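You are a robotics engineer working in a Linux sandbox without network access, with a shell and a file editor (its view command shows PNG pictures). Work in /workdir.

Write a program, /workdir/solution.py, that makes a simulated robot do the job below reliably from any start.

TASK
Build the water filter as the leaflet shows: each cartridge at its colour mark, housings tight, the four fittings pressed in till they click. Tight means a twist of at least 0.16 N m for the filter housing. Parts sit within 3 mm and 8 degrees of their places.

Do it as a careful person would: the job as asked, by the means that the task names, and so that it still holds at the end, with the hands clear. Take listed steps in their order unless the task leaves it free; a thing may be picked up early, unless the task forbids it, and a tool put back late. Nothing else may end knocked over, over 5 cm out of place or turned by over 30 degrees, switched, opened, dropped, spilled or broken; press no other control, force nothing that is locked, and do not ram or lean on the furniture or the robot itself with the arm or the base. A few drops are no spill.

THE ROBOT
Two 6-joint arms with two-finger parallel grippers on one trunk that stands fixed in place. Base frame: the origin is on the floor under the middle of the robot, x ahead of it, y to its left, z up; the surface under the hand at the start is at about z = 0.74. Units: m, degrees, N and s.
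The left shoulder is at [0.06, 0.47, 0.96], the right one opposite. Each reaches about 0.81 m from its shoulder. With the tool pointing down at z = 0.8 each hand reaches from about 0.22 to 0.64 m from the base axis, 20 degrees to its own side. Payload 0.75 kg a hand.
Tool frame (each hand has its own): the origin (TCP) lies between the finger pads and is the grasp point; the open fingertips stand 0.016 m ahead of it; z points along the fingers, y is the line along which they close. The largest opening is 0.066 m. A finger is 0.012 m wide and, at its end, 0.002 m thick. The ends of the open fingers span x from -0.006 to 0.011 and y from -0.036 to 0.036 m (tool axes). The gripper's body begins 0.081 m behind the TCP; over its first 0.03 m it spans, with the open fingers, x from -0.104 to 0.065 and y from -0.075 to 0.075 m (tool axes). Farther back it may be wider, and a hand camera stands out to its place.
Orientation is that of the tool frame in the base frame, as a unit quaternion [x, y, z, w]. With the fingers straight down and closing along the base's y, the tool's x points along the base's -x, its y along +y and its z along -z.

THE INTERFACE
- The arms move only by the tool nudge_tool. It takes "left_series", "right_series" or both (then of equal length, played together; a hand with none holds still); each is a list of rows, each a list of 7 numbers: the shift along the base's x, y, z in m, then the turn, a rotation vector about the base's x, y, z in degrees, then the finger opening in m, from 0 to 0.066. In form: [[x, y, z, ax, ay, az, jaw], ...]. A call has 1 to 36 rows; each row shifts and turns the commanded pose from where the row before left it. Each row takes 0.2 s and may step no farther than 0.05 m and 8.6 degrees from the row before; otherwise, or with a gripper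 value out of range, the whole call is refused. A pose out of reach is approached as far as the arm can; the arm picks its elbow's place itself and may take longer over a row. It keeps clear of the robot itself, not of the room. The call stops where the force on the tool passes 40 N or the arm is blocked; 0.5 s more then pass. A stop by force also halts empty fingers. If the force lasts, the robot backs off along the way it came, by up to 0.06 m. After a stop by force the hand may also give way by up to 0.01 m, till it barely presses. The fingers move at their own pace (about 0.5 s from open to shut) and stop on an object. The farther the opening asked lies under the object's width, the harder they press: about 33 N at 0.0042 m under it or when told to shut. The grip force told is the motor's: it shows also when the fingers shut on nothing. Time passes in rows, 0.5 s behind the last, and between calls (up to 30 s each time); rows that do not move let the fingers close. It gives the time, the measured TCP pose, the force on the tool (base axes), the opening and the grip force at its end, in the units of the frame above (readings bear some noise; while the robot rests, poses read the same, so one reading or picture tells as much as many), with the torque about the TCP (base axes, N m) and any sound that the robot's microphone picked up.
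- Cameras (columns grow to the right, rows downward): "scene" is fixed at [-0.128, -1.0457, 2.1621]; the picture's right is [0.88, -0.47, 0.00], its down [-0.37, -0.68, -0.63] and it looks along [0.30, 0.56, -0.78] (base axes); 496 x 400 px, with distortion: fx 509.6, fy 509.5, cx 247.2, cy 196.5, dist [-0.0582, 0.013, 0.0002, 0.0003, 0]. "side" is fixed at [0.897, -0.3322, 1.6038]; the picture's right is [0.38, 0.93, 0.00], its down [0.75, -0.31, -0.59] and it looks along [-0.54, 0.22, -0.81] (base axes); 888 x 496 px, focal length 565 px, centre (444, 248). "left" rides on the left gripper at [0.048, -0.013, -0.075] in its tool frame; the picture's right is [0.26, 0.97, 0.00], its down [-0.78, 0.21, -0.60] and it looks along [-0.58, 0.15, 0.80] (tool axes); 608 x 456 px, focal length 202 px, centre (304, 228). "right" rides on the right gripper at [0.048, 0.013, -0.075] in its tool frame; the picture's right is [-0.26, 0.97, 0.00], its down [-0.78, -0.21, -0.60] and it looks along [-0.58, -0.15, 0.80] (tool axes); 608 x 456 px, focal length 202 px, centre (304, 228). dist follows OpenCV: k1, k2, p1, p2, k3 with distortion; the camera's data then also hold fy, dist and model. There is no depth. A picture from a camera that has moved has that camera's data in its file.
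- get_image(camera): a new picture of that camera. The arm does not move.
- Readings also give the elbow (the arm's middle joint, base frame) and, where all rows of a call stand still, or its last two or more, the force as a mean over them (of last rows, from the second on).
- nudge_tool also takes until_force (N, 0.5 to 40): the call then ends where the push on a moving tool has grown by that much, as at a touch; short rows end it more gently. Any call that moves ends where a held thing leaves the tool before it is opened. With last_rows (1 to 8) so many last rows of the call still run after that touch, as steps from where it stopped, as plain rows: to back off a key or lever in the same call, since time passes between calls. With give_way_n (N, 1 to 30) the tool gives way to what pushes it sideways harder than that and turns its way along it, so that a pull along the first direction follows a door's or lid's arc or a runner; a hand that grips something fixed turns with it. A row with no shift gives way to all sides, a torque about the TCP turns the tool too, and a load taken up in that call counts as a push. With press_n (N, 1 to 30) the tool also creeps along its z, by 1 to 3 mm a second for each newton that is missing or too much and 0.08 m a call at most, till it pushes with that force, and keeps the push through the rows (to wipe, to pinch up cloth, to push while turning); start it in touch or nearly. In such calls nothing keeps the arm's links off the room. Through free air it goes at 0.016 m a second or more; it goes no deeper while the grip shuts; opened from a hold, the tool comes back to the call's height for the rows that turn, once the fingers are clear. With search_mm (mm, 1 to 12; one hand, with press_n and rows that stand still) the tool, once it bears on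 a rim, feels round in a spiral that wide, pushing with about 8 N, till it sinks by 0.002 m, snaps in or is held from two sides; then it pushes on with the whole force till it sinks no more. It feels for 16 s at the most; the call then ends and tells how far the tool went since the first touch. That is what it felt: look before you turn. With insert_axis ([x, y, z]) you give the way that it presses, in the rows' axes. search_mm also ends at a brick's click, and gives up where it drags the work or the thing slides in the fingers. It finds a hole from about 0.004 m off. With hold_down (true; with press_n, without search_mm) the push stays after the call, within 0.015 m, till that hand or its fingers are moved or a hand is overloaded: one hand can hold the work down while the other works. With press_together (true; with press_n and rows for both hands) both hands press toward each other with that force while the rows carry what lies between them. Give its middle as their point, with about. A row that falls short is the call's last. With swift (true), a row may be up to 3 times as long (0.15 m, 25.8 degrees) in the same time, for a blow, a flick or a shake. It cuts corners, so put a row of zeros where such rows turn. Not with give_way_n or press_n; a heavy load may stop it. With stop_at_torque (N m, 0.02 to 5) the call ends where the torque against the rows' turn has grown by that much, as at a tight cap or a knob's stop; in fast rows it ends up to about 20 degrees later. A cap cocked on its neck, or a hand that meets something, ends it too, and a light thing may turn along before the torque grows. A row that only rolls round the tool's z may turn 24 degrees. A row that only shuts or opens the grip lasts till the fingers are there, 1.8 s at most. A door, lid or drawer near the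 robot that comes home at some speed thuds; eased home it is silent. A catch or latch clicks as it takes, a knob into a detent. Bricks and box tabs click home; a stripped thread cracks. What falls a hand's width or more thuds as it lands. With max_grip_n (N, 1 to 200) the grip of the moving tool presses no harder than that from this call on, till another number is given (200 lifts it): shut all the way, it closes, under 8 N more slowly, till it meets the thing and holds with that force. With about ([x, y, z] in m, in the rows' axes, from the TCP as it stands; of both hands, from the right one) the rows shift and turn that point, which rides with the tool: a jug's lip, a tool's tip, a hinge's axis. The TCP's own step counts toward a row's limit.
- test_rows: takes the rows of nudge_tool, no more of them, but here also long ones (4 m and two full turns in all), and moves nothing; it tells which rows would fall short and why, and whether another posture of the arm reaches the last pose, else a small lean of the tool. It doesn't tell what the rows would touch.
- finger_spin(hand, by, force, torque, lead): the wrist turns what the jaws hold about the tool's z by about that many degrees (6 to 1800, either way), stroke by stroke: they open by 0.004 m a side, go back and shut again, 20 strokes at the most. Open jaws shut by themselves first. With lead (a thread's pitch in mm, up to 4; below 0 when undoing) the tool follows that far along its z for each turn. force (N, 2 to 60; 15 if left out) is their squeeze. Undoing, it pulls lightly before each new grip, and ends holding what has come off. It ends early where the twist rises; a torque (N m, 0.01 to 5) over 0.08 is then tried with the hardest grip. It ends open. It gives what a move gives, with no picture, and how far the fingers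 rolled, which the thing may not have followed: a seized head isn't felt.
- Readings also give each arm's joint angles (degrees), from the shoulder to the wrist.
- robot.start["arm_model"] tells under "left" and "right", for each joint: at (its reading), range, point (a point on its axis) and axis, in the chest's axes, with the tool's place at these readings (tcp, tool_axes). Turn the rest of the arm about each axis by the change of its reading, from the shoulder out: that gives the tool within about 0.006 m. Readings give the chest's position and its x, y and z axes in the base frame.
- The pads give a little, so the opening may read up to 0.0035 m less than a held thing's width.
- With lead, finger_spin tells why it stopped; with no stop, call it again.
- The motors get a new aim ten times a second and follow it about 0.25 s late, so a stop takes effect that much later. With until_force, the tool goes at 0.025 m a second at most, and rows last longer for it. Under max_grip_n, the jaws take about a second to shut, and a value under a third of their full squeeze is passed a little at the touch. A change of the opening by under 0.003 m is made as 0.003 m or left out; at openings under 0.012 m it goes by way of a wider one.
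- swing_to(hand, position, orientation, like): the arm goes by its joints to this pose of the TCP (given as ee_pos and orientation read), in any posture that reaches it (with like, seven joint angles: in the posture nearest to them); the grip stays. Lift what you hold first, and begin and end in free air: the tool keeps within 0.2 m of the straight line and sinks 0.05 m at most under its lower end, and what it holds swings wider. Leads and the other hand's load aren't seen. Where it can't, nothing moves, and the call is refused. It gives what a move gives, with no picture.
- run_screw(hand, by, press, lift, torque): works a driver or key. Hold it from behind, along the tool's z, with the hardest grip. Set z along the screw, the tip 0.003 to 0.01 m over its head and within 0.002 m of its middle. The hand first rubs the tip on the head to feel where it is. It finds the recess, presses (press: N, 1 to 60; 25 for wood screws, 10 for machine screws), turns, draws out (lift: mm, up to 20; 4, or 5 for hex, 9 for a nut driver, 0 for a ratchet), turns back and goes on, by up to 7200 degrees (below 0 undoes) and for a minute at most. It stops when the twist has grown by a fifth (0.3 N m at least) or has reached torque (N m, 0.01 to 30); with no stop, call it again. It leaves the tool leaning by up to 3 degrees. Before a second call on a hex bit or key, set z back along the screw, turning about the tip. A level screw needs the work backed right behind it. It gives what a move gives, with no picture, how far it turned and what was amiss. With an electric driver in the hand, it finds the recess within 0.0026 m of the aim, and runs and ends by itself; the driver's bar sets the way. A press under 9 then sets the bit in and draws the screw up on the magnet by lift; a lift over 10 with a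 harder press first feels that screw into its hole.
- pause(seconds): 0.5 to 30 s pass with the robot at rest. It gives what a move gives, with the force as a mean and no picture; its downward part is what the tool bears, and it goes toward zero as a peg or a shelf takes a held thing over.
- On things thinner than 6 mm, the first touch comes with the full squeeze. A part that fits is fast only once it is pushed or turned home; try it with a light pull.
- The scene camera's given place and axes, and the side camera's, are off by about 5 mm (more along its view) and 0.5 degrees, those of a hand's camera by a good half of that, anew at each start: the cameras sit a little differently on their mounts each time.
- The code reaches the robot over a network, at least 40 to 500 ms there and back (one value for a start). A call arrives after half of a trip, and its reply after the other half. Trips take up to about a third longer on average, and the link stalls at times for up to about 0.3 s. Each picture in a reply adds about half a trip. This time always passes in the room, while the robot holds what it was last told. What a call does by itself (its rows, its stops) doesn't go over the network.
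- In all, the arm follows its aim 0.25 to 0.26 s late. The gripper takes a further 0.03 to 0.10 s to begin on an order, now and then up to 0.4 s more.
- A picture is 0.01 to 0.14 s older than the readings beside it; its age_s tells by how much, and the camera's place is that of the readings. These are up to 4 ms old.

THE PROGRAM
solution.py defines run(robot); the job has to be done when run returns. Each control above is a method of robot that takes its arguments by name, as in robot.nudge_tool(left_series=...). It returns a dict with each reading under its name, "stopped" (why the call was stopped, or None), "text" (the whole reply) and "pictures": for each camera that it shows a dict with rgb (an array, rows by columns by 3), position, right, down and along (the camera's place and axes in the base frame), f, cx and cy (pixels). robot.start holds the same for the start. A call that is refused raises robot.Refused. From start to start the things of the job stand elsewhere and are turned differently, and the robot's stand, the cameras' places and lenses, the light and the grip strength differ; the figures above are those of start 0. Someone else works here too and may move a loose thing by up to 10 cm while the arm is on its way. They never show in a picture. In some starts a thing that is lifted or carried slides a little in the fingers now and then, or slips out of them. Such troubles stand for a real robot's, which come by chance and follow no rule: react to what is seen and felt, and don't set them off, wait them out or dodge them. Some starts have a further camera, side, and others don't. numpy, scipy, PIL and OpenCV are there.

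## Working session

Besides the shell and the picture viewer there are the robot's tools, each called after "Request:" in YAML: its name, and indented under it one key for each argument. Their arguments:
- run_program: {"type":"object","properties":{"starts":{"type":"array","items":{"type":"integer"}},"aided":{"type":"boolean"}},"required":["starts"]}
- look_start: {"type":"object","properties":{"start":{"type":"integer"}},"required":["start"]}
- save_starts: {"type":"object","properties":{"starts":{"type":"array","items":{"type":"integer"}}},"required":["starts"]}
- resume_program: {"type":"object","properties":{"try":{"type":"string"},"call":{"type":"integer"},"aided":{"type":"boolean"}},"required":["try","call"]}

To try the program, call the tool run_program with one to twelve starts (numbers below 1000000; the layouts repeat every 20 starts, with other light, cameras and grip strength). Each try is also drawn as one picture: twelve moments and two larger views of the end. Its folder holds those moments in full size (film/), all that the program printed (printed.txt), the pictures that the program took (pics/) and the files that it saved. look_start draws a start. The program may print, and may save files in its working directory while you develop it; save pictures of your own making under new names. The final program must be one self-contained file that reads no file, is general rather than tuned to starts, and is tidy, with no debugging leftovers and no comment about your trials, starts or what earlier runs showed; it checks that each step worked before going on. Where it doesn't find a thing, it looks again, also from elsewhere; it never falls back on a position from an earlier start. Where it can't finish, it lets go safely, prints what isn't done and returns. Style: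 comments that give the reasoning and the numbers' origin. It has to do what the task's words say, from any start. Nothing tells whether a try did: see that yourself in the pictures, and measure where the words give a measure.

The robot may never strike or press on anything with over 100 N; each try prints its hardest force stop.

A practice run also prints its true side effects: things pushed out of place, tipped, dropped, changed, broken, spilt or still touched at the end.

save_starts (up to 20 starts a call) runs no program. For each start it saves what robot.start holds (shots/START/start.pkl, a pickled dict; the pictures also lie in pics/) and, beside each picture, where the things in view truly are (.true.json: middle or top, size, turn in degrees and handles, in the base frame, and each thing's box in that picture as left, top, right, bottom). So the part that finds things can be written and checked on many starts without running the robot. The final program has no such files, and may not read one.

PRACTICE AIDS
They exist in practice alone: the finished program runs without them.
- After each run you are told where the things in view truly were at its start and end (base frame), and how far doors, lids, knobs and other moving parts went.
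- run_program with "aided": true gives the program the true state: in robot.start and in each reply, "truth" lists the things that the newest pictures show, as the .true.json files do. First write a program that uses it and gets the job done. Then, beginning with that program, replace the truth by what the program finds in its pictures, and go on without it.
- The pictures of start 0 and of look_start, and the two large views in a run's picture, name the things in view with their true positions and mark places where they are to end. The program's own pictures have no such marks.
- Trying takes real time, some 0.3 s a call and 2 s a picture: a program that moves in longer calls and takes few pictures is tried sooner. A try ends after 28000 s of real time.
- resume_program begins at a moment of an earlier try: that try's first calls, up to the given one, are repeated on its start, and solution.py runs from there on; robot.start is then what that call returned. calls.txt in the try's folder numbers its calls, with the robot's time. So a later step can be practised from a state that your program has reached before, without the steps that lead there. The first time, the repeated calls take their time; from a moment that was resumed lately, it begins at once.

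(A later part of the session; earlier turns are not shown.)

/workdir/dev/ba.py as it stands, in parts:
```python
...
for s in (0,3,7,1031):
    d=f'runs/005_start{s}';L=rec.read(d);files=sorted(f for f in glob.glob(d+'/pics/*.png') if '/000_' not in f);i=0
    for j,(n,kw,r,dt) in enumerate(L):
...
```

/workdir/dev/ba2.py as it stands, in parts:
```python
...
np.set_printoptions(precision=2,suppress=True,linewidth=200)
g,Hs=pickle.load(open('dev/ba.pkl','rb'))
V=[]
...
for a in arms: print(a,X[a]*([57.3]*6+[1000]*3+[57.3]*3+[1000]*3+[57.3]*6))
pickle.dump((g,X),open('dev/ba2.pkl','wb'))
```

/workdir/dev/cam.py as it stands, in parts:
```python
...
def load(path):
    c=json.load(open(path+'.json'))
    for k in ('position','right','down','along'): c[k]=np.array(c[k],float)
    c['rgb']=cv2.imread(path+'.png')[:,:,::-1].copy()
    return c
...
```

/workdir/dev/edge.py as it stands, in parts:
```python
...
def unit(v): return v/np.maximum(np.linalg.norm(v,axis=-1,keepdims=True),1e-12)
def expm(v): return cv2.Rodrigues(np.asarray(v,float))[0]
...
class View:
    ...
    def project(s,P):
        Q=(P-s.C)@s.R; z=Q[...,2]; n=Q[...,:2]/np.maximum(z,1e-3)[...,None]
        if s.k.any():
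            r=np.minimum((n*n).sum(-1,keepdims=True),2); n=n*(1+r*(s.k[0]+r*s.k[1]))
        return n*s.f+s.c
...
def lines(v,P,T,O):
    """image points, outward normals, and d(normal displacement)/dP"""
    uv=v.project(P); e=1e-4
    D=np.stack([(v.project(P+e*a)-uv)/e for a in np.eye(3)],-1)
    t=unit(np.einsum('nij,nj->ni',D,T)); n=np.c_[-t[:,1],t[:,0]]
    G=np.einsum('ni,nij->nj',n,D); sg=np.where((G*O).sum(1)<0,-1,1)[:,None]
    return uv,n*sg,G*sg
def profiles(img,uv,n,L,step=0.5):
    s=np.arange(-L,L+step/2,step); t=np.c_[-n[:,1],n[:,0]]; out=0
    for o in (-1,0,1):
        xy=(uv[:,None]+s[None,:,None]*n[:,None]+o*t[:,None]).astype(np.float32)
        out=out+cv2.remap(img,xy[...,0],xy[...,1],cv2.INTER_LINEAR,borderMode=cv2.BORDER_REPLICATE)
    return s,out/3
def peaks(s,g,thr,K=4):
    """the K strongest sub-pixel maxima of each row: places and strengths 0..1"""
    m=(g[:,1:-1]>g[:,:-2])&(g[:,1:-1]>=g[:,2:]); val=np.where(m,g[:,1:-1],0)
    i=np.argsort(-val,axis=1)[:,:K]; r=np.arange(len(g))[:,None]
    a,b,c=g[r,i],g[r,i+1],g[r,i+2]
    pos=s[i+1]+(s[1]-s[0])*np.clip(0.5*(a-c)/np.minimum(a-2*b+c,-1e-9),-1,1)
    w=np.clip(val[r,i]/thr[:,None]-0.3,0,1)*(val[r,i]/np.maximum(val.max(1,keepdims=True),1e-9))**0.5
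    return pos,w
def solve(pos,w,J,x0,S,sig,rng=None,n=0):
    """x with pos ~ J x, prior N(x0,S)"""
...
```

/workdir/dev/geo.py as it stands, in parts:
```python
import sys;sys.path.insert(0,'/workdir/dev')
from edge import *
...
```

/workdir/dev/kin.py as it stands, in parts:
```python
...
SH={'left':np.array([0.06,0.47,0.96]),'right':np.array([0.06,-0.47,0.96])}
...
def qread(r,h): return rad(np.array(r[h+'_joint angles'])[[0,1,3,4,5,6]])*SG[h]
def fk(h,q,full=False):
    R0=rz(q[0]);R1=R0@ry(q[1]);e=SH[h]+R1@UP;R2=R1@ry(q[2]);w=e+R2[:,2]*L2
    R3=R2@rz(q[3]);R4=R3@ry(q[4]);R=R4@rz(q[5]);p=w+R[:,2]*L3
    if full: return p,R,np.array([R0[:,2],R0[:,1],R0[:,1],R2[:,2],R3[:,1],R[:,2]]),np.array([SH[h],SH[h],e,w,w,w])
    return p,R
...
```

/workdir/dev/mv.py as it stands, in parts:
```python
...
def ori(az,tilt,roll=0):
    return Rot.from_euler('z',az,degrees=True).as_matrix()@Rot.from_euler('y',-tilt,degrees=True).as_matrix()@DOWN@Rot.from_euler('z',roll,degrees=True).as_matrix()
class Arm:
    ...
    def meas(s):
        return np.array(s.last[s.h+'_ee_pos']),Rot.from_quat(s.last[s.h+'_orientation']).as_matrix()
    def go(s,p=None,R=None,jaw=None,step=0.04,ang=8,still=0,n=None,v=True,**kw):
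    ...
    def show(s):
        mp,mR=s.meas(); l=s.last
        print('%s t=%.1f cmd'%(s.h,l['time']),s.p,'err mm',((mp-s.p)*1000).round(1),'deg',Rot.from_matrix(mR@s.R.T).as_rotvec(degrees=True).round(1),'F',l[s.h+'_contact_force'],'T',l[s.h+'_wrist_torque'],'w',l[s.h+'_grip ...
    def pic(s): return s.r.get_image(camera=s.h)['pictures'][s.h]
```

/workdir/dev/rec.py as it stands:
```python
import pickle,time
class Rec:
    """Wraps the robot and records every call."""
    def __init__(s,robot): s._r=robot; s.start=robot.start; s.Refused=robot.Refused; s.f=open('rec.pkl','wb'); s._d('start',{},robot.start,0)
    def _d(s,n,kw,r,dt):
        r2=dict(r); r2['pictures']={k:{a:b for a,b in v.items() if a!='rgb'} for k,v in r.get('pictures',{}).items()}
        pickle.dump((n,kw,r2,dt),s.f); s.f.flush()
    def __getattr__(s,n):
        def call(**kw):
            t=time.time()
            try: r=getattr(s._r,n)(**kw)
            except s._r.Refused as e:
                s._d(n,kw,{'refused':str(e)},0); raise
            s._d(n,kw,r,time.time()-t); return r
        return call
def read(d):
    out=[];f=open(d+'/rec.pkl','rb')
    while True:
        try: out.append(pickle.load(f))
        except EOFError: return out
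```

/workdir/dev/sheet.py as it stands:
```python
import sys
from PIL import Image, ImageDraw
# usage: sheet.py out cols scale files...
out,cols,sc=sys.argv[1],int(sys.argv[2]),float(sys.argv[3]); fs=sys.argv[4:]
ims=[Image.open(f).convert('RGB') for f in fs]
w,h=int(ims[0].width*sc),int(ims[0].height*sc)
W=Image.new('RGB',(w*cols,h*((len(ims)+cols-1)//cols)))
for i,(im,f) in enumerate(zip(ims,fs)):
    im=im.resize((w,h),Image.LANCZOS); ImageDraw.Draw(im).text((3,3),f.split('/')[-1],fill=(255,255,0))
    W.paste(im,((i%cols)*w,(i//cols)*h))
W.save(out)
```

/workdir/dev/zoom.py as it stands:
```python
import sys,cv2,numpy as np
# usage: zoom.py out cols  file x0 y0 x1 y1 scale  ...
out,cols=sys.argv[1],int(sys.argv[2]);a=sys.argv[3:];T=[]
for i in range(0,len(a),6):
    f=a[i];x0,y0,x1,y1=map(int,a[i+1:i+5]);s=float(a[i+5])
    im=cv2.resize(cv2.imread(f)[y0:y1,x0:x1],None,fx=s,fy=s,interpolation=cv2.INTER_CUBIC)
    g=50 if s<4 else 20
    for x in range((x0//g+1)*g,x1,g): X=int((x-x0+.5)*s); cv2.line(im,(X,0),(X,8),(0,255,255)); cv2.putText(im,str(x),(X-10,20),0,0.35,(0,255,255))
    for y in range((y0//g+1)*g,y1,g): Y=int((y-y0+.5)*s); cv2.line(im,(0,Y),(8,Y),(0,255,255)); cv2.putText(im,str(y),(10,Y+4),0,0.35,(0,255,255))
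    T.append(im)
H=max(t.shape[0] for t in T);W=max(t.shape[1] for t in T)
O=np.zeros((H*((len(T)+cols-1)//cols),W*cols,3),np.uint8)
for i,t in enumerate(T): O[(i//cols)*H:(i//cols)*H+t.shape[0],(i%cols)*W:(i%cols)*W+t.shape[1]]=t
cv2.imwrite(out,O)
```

View /workdir/pics/a.png

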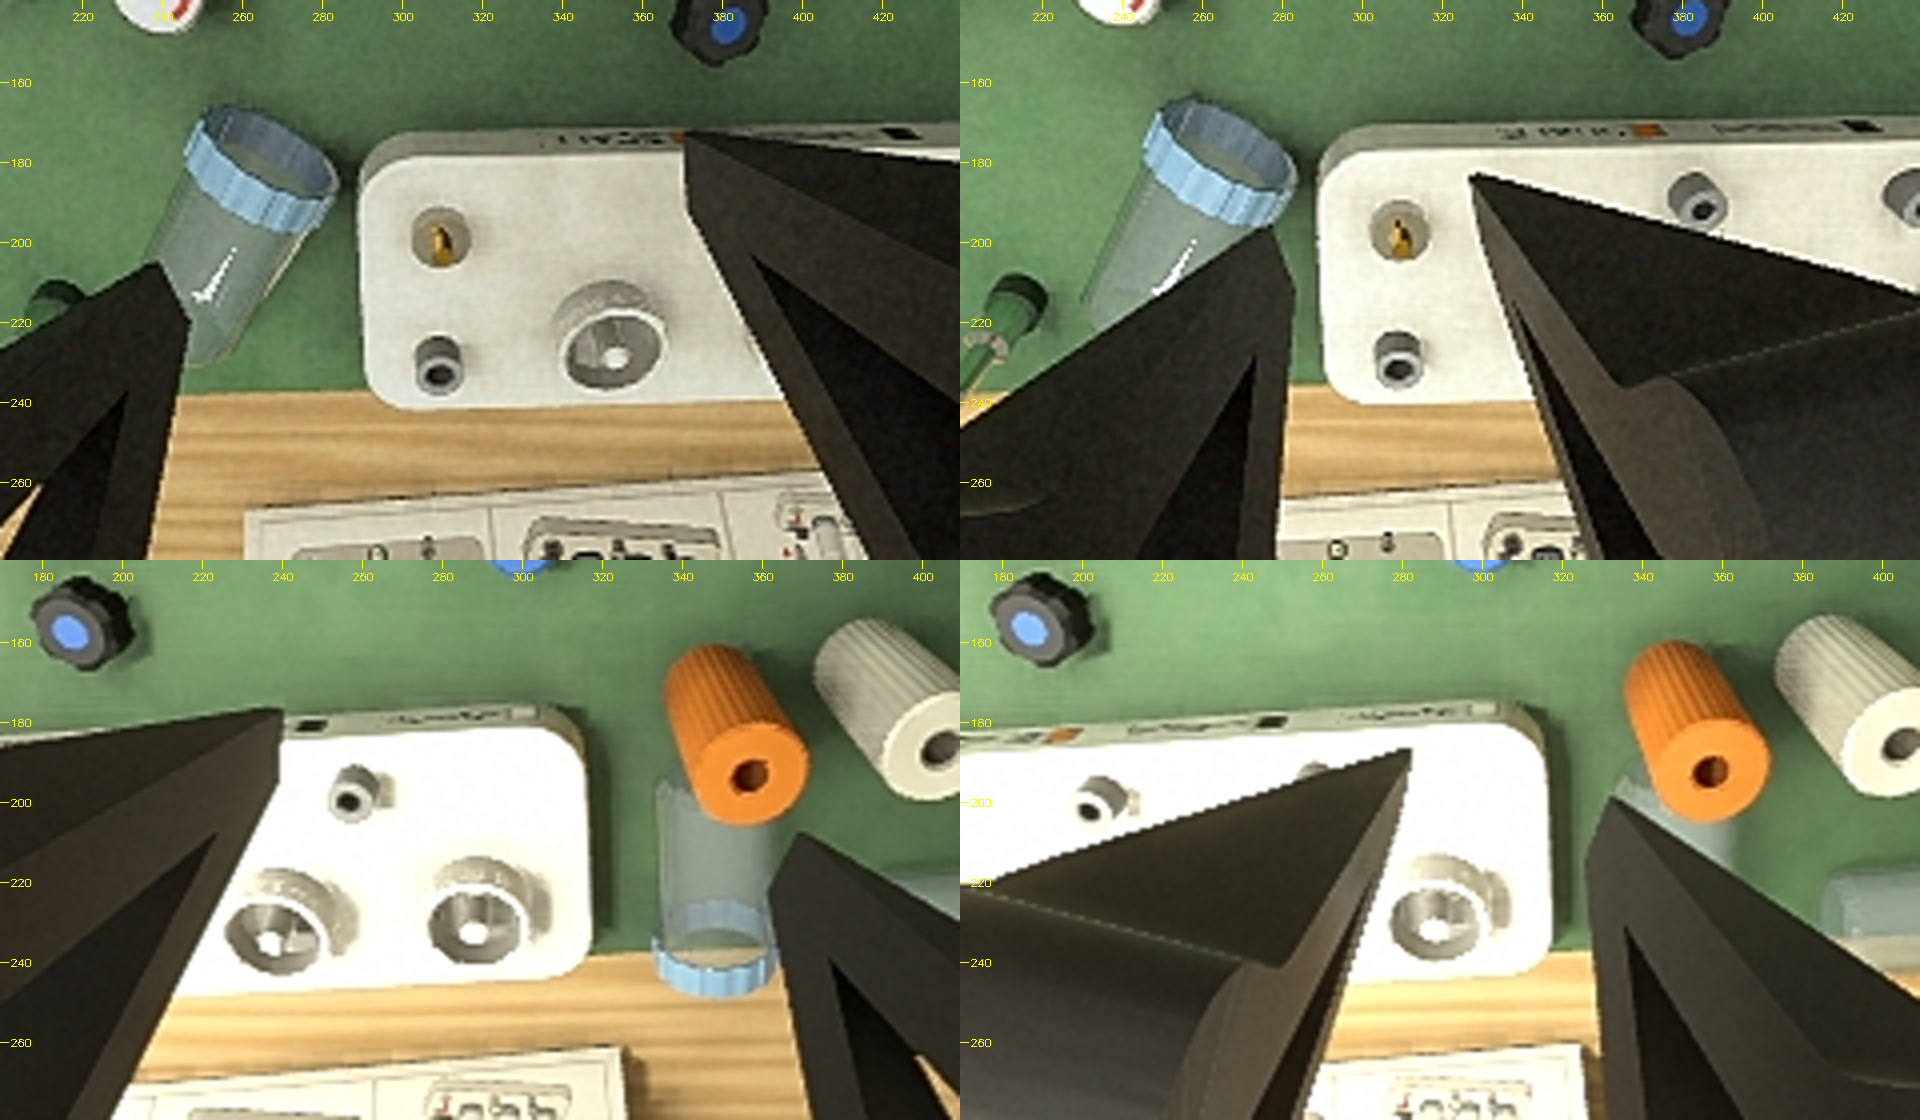

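```bash
cd /workdir; cat > dev/fing.py <<'E'
import sys;sys.path.insert(0,'/workdir/dev')
from geo import *
from kin import *
import pickle
np.set_printoptions(precision=2,suppress=True,linewidth=200)
g,Hs=pickle.load(open('dev/ba.pkl','rb'));g,X=pickle.load(open('dev/ba2.pkl','rb'))
V=[];cnt={}
for d in Hs:
    a=(d['start'],d['hand']);cnt[a]=cnt.get(a,0)+1
    if cnt[a] in(4,) or cnt[a]>8: continue
    v=View(cam.load(d['file'][:-4]));r=d['read'];h=d['hand'];v.a=a;v.wd=r[h+'_grip_width']
    R=Rot.from_quat(r[h+'_orientation']).as_matrix();p=np.array(r[h+'_ee_pos'])
    v.cin=R.T@(v.C-p);v.rin=R.T@v.R;V.append(v)
for a in X:
    print(a,np.mean([v.cin for v in V if v.a==a],0)*1000,np.std([v.cin for v in V if v.a==a],0)*1000,np.mean([v.rin for v in V if v.a==a],0).T.ravel().round(4).tolist(),[v.wd for v in V if v.a==a][:4])
for v in V:
    v.C=np.mean([u.cin for u in V if u.a==v.a],0)+X[v.a][6:9];v.R=expm(X[v.a][9:12])@v.rin;v.C0=v.C.copy()
v=[v for v in V if v.a==(0,'right')][0]
def back(v,uv,y): d=v.R@np.r_[(np.array(uv)-v.c)/v.f,1];return v.C+d*(y-v.C[1])/d[1]
print(back(v,(370.5,172.5),0.033)*1000,back(v,(371,192),0.033)*1000,back(v,(422,279),0.033)*1000,back(v,(239,204.5),-0.033)*1000,back(v,(246.5,219.5),-0.033)*1000,back(v,(236.5,279),-0.033)*1000)
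# edges: tip, inner rear edge, outer edge ; y measured outward from the inner face
pr=np.array([ [8,0,16],[-4,0,16], [-4,0,16],[-14,0,-20], [8,1,16],[14,14,-15] ])/1000.
pr[0]=back(v,(370.5,172.5),0.033)-[0,0.033,0];pr[1]=pr[2]=back(v,(371,192),0.033)-[0,0.033,0];pr[3]=back(v,(410,258),0.033)-[0,0.033,0]
pr[4]=pr[0];d1=v.R@np.r_[(np.array([430,178.5])-v.c)/v.f,1];v3=[u for u in V if u.a==(0,'right')][2]
n1=np.cross(d1,pr[4]+[0,.033,0]-v.C);n2=np.cross(v3.R@np.r_[(np.array([430,211])-v.c)/v.f,1],v3.R@np.r_[(np.array([327,182.5])-v.c)/v.f,1]);dd=unit(np.cross(n1,n2));pr[5]=pr[4]-dd*np.sign(dd[2])*0.035
print(pr*1000)
def pts(pr,w):
    P,T,O=[],[],[]
    for s in (1,-1):
        for k,(n,o) in enumerate(((5,[0,-.3,1]),(12,[-1,-1,0]),(12,[1,.3,.3]))):
            f=np.linspace(.2,.8,n)[:,None] if k==0 else np.linspace(.08,1,n)[:,None];a,b=pr[2*k],pr[2*k+1]
            P.append((a+(b-a)*f+[0,w/2,0])*[1,s,1]);T.append(np.tile((b-a)*[1,s,1],(n,1)));O.append(np.tile(np.array(o)*[1,s,1],(n,1)))
    return np.vstack(P),np.vstack(T),np.vstack(O)
arms=list(X);D={a:np.zeros(3) for a in arms};p0=pr.copy()
for it,sig in enumerate((3,3,2,2,1.5,1,1,1,.7,.7)):
    N=18+3*len(arms);A=np.diag(np.r_[[0.002**-2]*18,[0.0005**-2]*(N-18)]);b=A@np.r_[(p0-pr).ravel(),-np.concatenate([D[a] for a in arms])];res=[]
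    for v in V:
        v.C=v.C0+D[v.a];P,T,O=pts(pr,v.wd);uv,n,G=lines(v,P,T,O);s,q=profiles(v.img,uv,n,6)
        pos,wt=peaks(s,gaussian_filter1d(q.mean(2),1.5,axis=1,order=1)*2,np.full(len(P),0.04))
        J=np.zeros((len(P),N));i=18+3*arms.index(v.a);J[:,i:i+3]=-G
        for k in range(18): J[:,k]=((pts(pr+np.eye(18)[k].reshape(6,3)*1e-5,v.wd)[0]-P)*G).sum(1)/1e-5
        p=wt*np.exp(-.5*(pos/sig)**2);W=p/(p.sum(1,keepdims=True)+.15);A+=(J*W.sum(1)[:,None]).T@J/0.5;b+=J.T@(W*pos).sum(1)/.5;res.append((W.sum(1),(W*pos).sum(1),(W*pos**2).sum(1)))
    d=np.linalg.solve(A,b);pr=pr+d[:18].reshape(6,3)
    for i,a in enumerate(arms): D[a]=D[a]+d[18+3*i:21+3*i]
print(pr*1000);print({a:D[a]*1000 for a in D});r=np.mean(res,0);print(r[0],r[1]/r[0],(r[2]/r[0])**.5)
E
python3 dev/fing.py
cat > solution.py <<'E'
import sys,time; sys.path.insert(0,'/workdir/dev')
from mv import *
from kin import *
from rec import Rec
def run(robot):
    robot=Rec(robot); so=sys.stdout; sys.stdout=open('log.txt','w'); t0=time.time()
    L,R=Arm(robot,'left'),Arm(robot,'right')
    L.go([0.36,0.25,1.0]); R.go([0.40,-0.17,0.95],ori(0,0))
    L.go([0.40,0.05,1.02],ori(-75,50),still=2)
    for az in (0,-45,-90,45,90,135):
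        R.go(R=ori(az,0),still=2); L.pic()
        if az==0: robot.get_image(camera='side')
    R.go(R=ori(90,0),jaw=0.0,still=4); L.pic()
    R.go([0.42,-0.1,0.95],ori(60,60),jaw=0.066,still=2); L.go([0.4,0.17,1.0],still=2);L.pic(); robot.get_image(camera='side')
    sys.stdout=so; print('real',time.time()-t0)
E
```

```text
(0, 'left') [ 48.08 -13.27 -73.9 ] [0.33 0.25 0.16] [0.2569, 0.9664, -0.0018, -0.7762, 0.2052, -0.5962, -0.5758, 0.1546, 0.8028] [0.066, 0.0451, 0.025, 0.066]
(0, 'right') [ 48.33  12.93 -74.65] [0.15 0.25 0.08] [-0.2544, 0.9671, -0.0015, -0.7752, -0.2048, -0.5976, -0.5783, -0.1509, 0.8018] [0.066, 0.0451, 0.025, 0.066]
(3, 'left') [ 48.51 -12.78 -74.17] [0.47 0.31 0.37] [0.2561, 0.9667, 0.0012, -0.7754, 0.2061, -0.5968, -0.5772, 0.1519, 0.8024] [0.0659, 0.0451, 0.025, 0.0659]
(3, 'right') [ 47.96  12.75 -74.58] [0.32 0.16 0.15] [-0.2563, 0.9666, 0.0011, -0.7759, -0.205, -0.5966, -0.5765, -0.1537, 0.8025] [0.0659, 0.0451, 0.025, 0.0659]
(7, 'left') [ 48.95 -12.77 -73.97] [0.31 0.13 0.29] [0.2576, 0.9663, -0.0013, -0.7753, 0.2058, -0.5971, -0.5767, 0.1548, 0.8021] [0.066, 0.0451, 0.0251, 0.066]
(7, 'right') [ 48.01  12.78 -74.56] [0.16 0.11 0.22] [-0.2552, 0.9669, -0.0004, -0.7754, -0.2049, -0.5973, -0.5776, -0.1521, 0.802] [0.066, 0.0451, 0.0251, 0.066]
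(1031, 'left') [ 48.32 -13.14 -74.1 ] [0.39 0.27 0.09] [0.2569, 0.9664, -0.001, -0.7753, 0.2055, -0.5972, -0.5769, 0.1542, 0.8021] [0.066, 0.0451, 0.025, 0.0658]
(1031, 'right') [ 48.12  12.89 -74.55] [0.13 0.22 0.08] [-0.2556, 0.9668, -0.0002, -0.7754, -0.2051, -0.5973, -0.5775, -0.1525, 0.802] [0.066, 0.0451, 0.025, 0.066]
[ 9.71 33.   14.1 ] [-1.19 33.   15.82] [ -1.33  33.   -36.88] [  8.09 -33.    17.57] [ -1.36 -33.    17.19] [ -9.25 -33.   -16.86]
[[  9.71   0.    14.1 ]
 [ -1.19   0.    15.82]
 [ -1.19   0.    15.82]
 [ -1.09   0.   -28.97]
 [  9.71   0.    14.1 ]
 [ 17.61  11.51 -17.99]]
[[  9.56   0.12  16.45]
 [ -1.18  -0.18  15.77]
 [ -1.48  -0.02  15.92]
 [-15.48   3.82 -23.72]
 [  8.55   2.71  15.03]
 [ 14.97  16.24 -16.5 ]]
{(0, 'left'): array([ 0.26,  0.39, -1.28]), (0, 'right'): array([ 0.33, -0.26, -0.63]), (3, 'left'): array([-0.04, -0.1 , -0.27]), (3, 'right'): array([0.35, 0.21, 0.64]), (7, 'left'): array([-0.59, -0.24,  0.92]), (7, 'right'): array([ 0.38, -0.16,  0.18]), (1031, 'left'): array([ 0.08,  0.26, -0.3 ]), (1031, 'right'): array([ 0.39, -0.16,  0.11])}
[0.79 0.79 0.82 0.83 0.83 0.83 0.82 0.83 0.83 0.83 0.83 0.83 0.83 0.84 0.83 0.84 0.86 0.83 0.83 0.79 0.83 0.82 0.82 0.81 0.82 0.81 0.8  0.8  0.8  0.85 0.82 0.83 0.81 0.84 0.86 0.85 0.86 0.82 0.85
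 0.86 0.86 0.86 0.86 0.81 0.84 0.82 0.81 0.8  0.79 0.83 0.84 0.84 0.83 0.82 0.8  0.84 0.76 0.81] [ 0.12  0.15  0.23  0.19  0.12  0.04  0.    0.01  0.01 -0.02  0.   -0.01  0.01 -0.04 -0.06  0.01 -0.03  0.11  0.17  0.16  0.2   0.15  0.13  0.19  0.23  0.21  0.25  0.2   0.22 -0.14 -0.17 -0.17 -0.17
 -0.17 -0.05 -0.02 -0.02 -0.   -0.03 -0.02 -0.05  0.   -0.04 -0.04  0.    0.01 -0.18 -0.16 -0.12 -0.2  -0.17 -0.17 -0.18 -0.24 -0.21 -0.22 -0.24 -0.25] [0.4  0.39 0.43 0.36 0.36 0.32 0.33 0.35 0.29 0.31 0.3  0.32 0.32 0.28 0.31 0.3  0.29 0.32 0.36 0.38 0.37 0.34 0.36 0.37 0.39 0.4  0.45 0.41 0.44 0.39 0.4  0.38 0.43 0.35 0.27 0.26 0.26 0.3  0.33
 0.25 0.29 0.31 0.31 0.32 0.35 0.34 0.32 0.36 0.37 0.37 0.34 0.35 0.37 0.44 0.42 0.42 0.47 0.43]
```

Request:
run_program:
  starts: [0]

```text
start 0: the program ran to its end; ended at 39 s after 22 calls; force stops 0; side effects: none; picture: runs/006_start0/film.png
truly, at the start (base frame, m): housing seal middle [0.321, -0.002, 0.765], turned -90.0 degrees; white sediment cartridge middle [0.425, 0.189, 0.793], turned 14.0 degrees; blue end plug middle [0.3, 0.262, 0.763], turned -130.0 degrees; housing seal middle [0.321, -0.09, 0.765], turned -90.0 degrees; black carbon cartridge middle [0.409, 0.321, 0.793], turned 151.0 degrees; blue end plug middle [0.364, 0.055, 0.763], turned -105.0 degrees; housing seal middle [0.321, -0.178, 0.765], turned -90.0 degrees; orange scale cartridge middle [0.431, 0.128, 0.793], turned -18.0 degrees; blue end plug middle [0.387, 0.249, 0.763], turned 130.0 degrees; filter housing middle [0.504, 0.13, 0.779], turned -89.0 degrees; filter housing middle [0.539, 0.252, 0.779], turned -1.0 degrees; filter housing middle [0.469, -0.311, 0.779], turned 57.0 degrees; chrome spout middle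 [0.511, -0.43, 0.822], turned -90.0 degrees; black handwheel middle [0.386, -0.117, 0.761], turned -110.0 degrees; inlet elbow middle [0.326, -0.454, 0.759], turned 94.0 degrees; flow meter middle [0.367, -0.317, 0.769], turned 68.0 degrees
truly, at the end (base frame, m): housing seal middle [0.321, -0.002, 0.765], turned -90.0 degrees; white sediment cartridge middle [0.425, 0.189, 0.793], turned 14.0 degrees; blue end plug middle [0.3, 0.262, 0.763], turned -130.0 degrees; housing seal middle [0.321, -0.09, 0.765], turned -90.0 degrees; black carbon cartridge middle [0.409, 0.321, 0.793], turned 151.0 degrees; blue end plug middle [0.364, 0.055, 0.763], turned -105.0 degrees; housing seal middle [0.321, -0.178, 0.765], turned -90.0 degrees; orange scale cartridge middle [0.431, 0.128, 0.793], turned -18.0 degrees; blue end plug middle [0.387, 0.249, 0.763], turned 130.0 degrees; filter housing middle [0.504, 0.13, 0.779], turned -89.0 degrees; filter housing middle [0.539, 0.252, 0.779], turned -1.0 degrees; filter housing middle [0.469, -0.311, 0.779], turned 57.0 degrees; chrome spout middle [0.511, -0.43, 0.822], turned -90.0 degrees; black handwheel middle [0.386, -0.117, 0.761], turned -110.0 degrees; inlet elbow middle [0.326, -0.454, 0.759], turned 94.0 degrees; flow meter middle [0.367, -0.317, 0.769], turned 68.0 degrees
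real 59.33781051635742
```

```bash
cd /workdir; ls runs/006_start0/pics | grep png | tr '\n' ' '; python3 dev/sheet.py pics/a.png 3 1 $(ls runs/006_start0/pics/*left.png | tail -n +2) $(ls runs/006_start0/pics/*side.png | tail -n 1)
```

```text
000_left.png 000_right.png 000_scene.png 000_side.png 006_left.png 007_side.png 010_left.png 012_left.png 015_left.png 017_left.png 020_left.png 022_left.png 026_left.png 027_side.png 
```

View /workdir/pics/a.png

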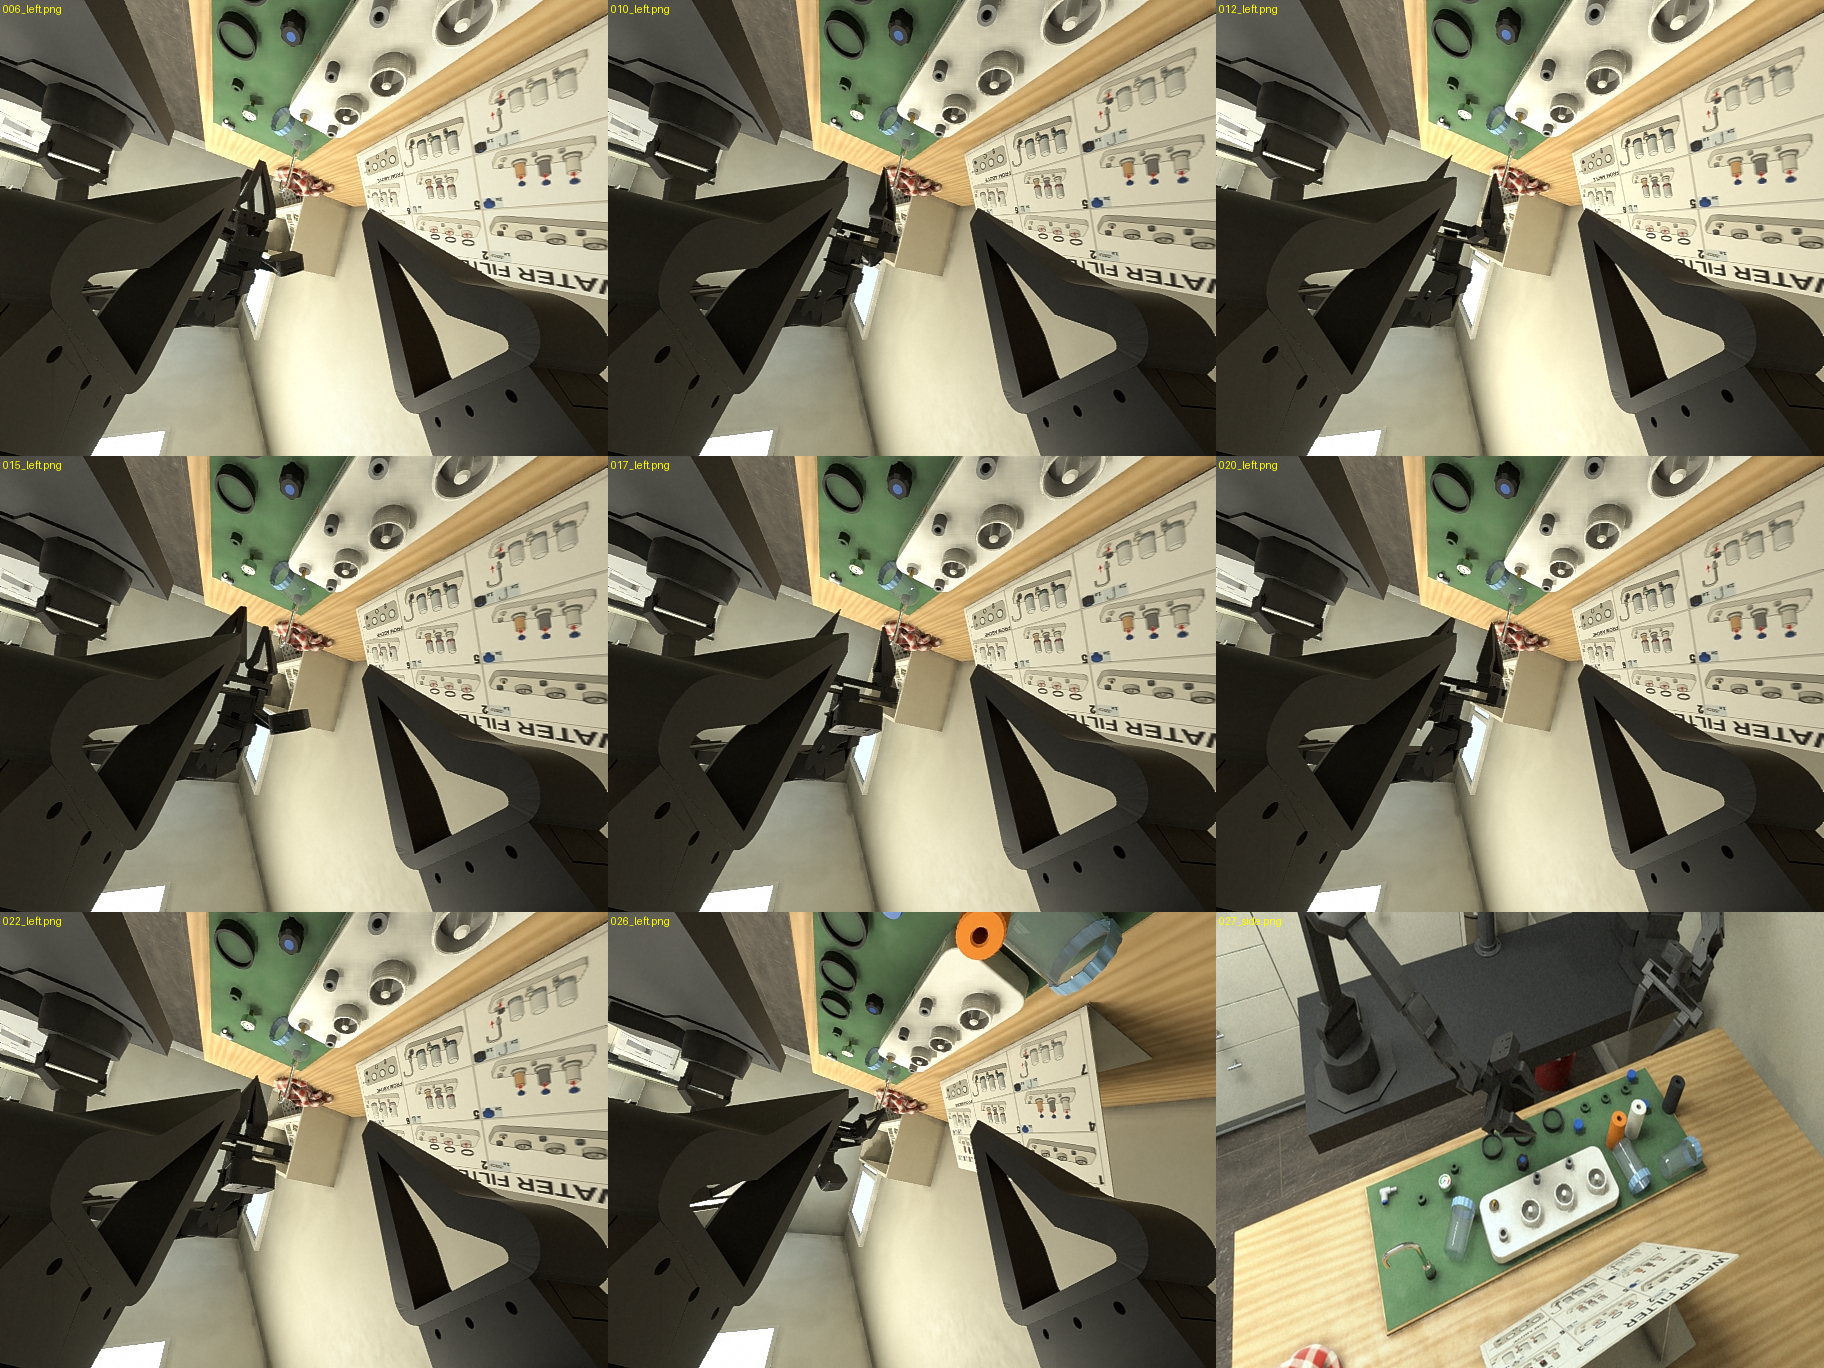

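```bash
cd /workdir
cat > solution.py <<'E'
import sys,time; sys.path.insert(0,'/workdir/dev')
from mv import *
from kin import *
from rec import Rec
def run(robot):
    robot=Rec(robot); so=sys.stdout; sys.stdout=open('log.txt','w'); t0=time.time()
    L,R=Arm(robot,'left'),Arm(robot,'right')
    L.go([0.36,0.25,1.05]); R.go([0.40,-0.17,0.98],ori(0,0))
    L.go([0.40,0.03,1.06],ori(-88,90),still=2);L.go([0.40,-0.03,1.05],ori(-88,90),still=2)
    for az in (0,-45,-90,45,90,135):
        R.go(R=ori(az,0),still=2); L.pic()
    R.go(R=ori(90,0),jaw=0.0,still=4); L.pic()
    sys.stdout=so; print('real',time.time()-t0)
E
```

```text
(no output)
```

Request:
run_program:
  starts: [0]
  aided: true

```text
start 0: the program ran to its end; ended at 34 s after 18 calls; force stops 0; side effects: none; picture: runs/007_start0/film.png
truly, at the start (base frame, m): housing seal middle [0.321, -0.002, 0.765], turned -90.0 degrees; white sediment cartridge middle [0.425, 0.189, 0.793], turned 14.0 degrees; blue end plug middle [0.3, 0.262, 0.763], turned -130.0 degrees; housing seal middle [0.321, -0.09, 0.765], turned -90.0 degrees; black carbon cartridge middle [0.409, 0.321, 0.793], turned 151.0 degrees; blue end plug middle [0.364, 0.055, 0.763], turned -105.0 degrees; housing seal middle [0.321, -0.178, 0.765], turned -90.0 degrees; orange scale cartridge middle [0.431, 0.128, 0.793], turned -18.0 degrees; blue end plug middle [0.387, 0.249, 0.763], turned 130.0 degrees; filter housing middle [0.504, 0.13, 0.779], turned -89.0 degrees; filter housing middle [0.539, 0.252, 0.779], turned -1.0 degrees; filter housing middle [0.469, -0.311, 0.779], turned 57.0 degrees; chrome spout middle [0.511, -0.43, 0.822], turned -90.0 degrees; black handwheel middle [0.386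, -0.117, 0.761], turned -110.0 degrees; inlet elbow middle [0.326, -0.454, 0.759], turned 94.0 degrees; flow meter middle [0.367, -0.317, 0.769], turned 68.0 degrees
truly, at the end (base frame, m): housing seal middle [0.321, -0.002, 0.765], turned -90.0 degrees; white sediment cartridge middle [0.425, 0.189, 0.793], turned 14.0 degrees; blue end plug middle [0.3, 0.262, 0.763], turned -130.0 degrees; housing seal middle [0.321, -0.09, 0.765], turned -90.0 degrees; black carbon cartridge middle [0.409, 0.321, 0.793], turned 151.0 degrees; blue end plug middle [0.364, 0.055, 0.763], turned -105.0 degrees; housing seal middle [0.321, -0.178, 0.765], turned -90.0 degrees; orange scale cartridge middle [0.431, 0.128, 0.793], turned -18.0 degrees; blue end plug middle [0.387, 0.249, 0.763], turned 130.0 degrees; filter housing middle [0.504, 0.13, 0.779], turned -89.0 degrees; filter housing middle [0.539, 0.252, 0.779], turned -1.0 degrees; filter housing middle [0.469, -0.311, 0.779], turned 57.0 degrees; chrome spout middle [0.511, -0.43, 0.822], turned -90.0 degrees; black handwheel middle [0.386, -0.117, 0.761], turned -110.0 degrees; inlet elbow middle [0.326, -0.454, 0.759], turned 94.0 degrees; flow meter middle [0.367, -0.317, 0.769], turned 68.0 degrees
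real 51.90259861946106
```

```bash
cd /workdir; cat > dev/hull.py <<'E'
import sys;sys.path.insert(0,'/workdir/dev')
from geo import *
from kin import *
import pickle,rec,glob
g,X=pickle.load(open('dev/ba2.pkl','rb'))
def true(h,r,x):
    q=qread(r,h);p,R=fk(h,q);p2,R2=fk(h,q+x[:6]);B=expm([x[15],x[16],0])
    return p,R,SH[h]+x[12:15]+B@(p2-SH[h]),B@R2
d='runs/007_start0';L=rec.read(d);files=sorted(f for f in glob.glob(d+'/pics/*.png') if '/000_' not in f);i=0;O=[]
for j,(n,kw,r,dt) in enumerate(L):
    if n!='get_image': continue
    v=View(cam.load(files[i][:-4]));i+=1;r=L[j-1][2]
    x=X[0,'left'];p,R,p2,R2=true('left',r,x);v.C=p2+R2@(R.T@(v.C-p)+x[6:9]);v.R=R2@expm(x[9:12])@R.T@v.R
    _,_,p,R=true('right',r,X[0,'right'])
    if i not in(1,3,5,7): continue
    c=R.T@(v.C-p);print(c)
    a,z=np.meshgrid(np.arange(-0.12,0.12,0.0005),np.arange(-0.2,0.03,0.0005))
    Q=np.stack([a,0*a+np.sign(c[1])*0.04,z] if i==1 else [0*a,a,z],-1)
    uv=v.project(Q@R.T+p).astype(np.float32);im=cv2.remap(v.img[...,::-1],uv[...,0],uv[...,1],cv2.INTER_CUBIC);im=(np.clip(im,0,1)**0.6*255).astype(np.uint8)
    for k in range(-120,121,20): cv2.line(im,(2*k+240,0),(2*k+240,460),(0,200,0) if k else (0,0,255));cv2.putText(im,str(k),(2*k+230,455),0,.3,(0,0,255))
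    for k in range(-200,30,20): cv2.line(im,(0,2*k+400),(480,2*k+400),(0,200,0) if k else (0,0,255));cv2.putText(im,str(k),(0,2*k+400),0,.3,(0,0,255))
    O.append(cv2.resize(im,None,fx=1.5,fy=1.5))
cv2.imwrite('pics/a.png',np.vstack([np.hstack(O[:2]),np.hstack(O[2:])]))
E
python3 dev/hull.py
```

```text
[ 0.03000954  0.21669609 -0.01608811]
[ 0.21579086 -0.02865878 -0.02183009]
[-0.21483562  0.02848568 -0.0175253 ]
[-0.21219347  0.02904906 -0.01420049]
```

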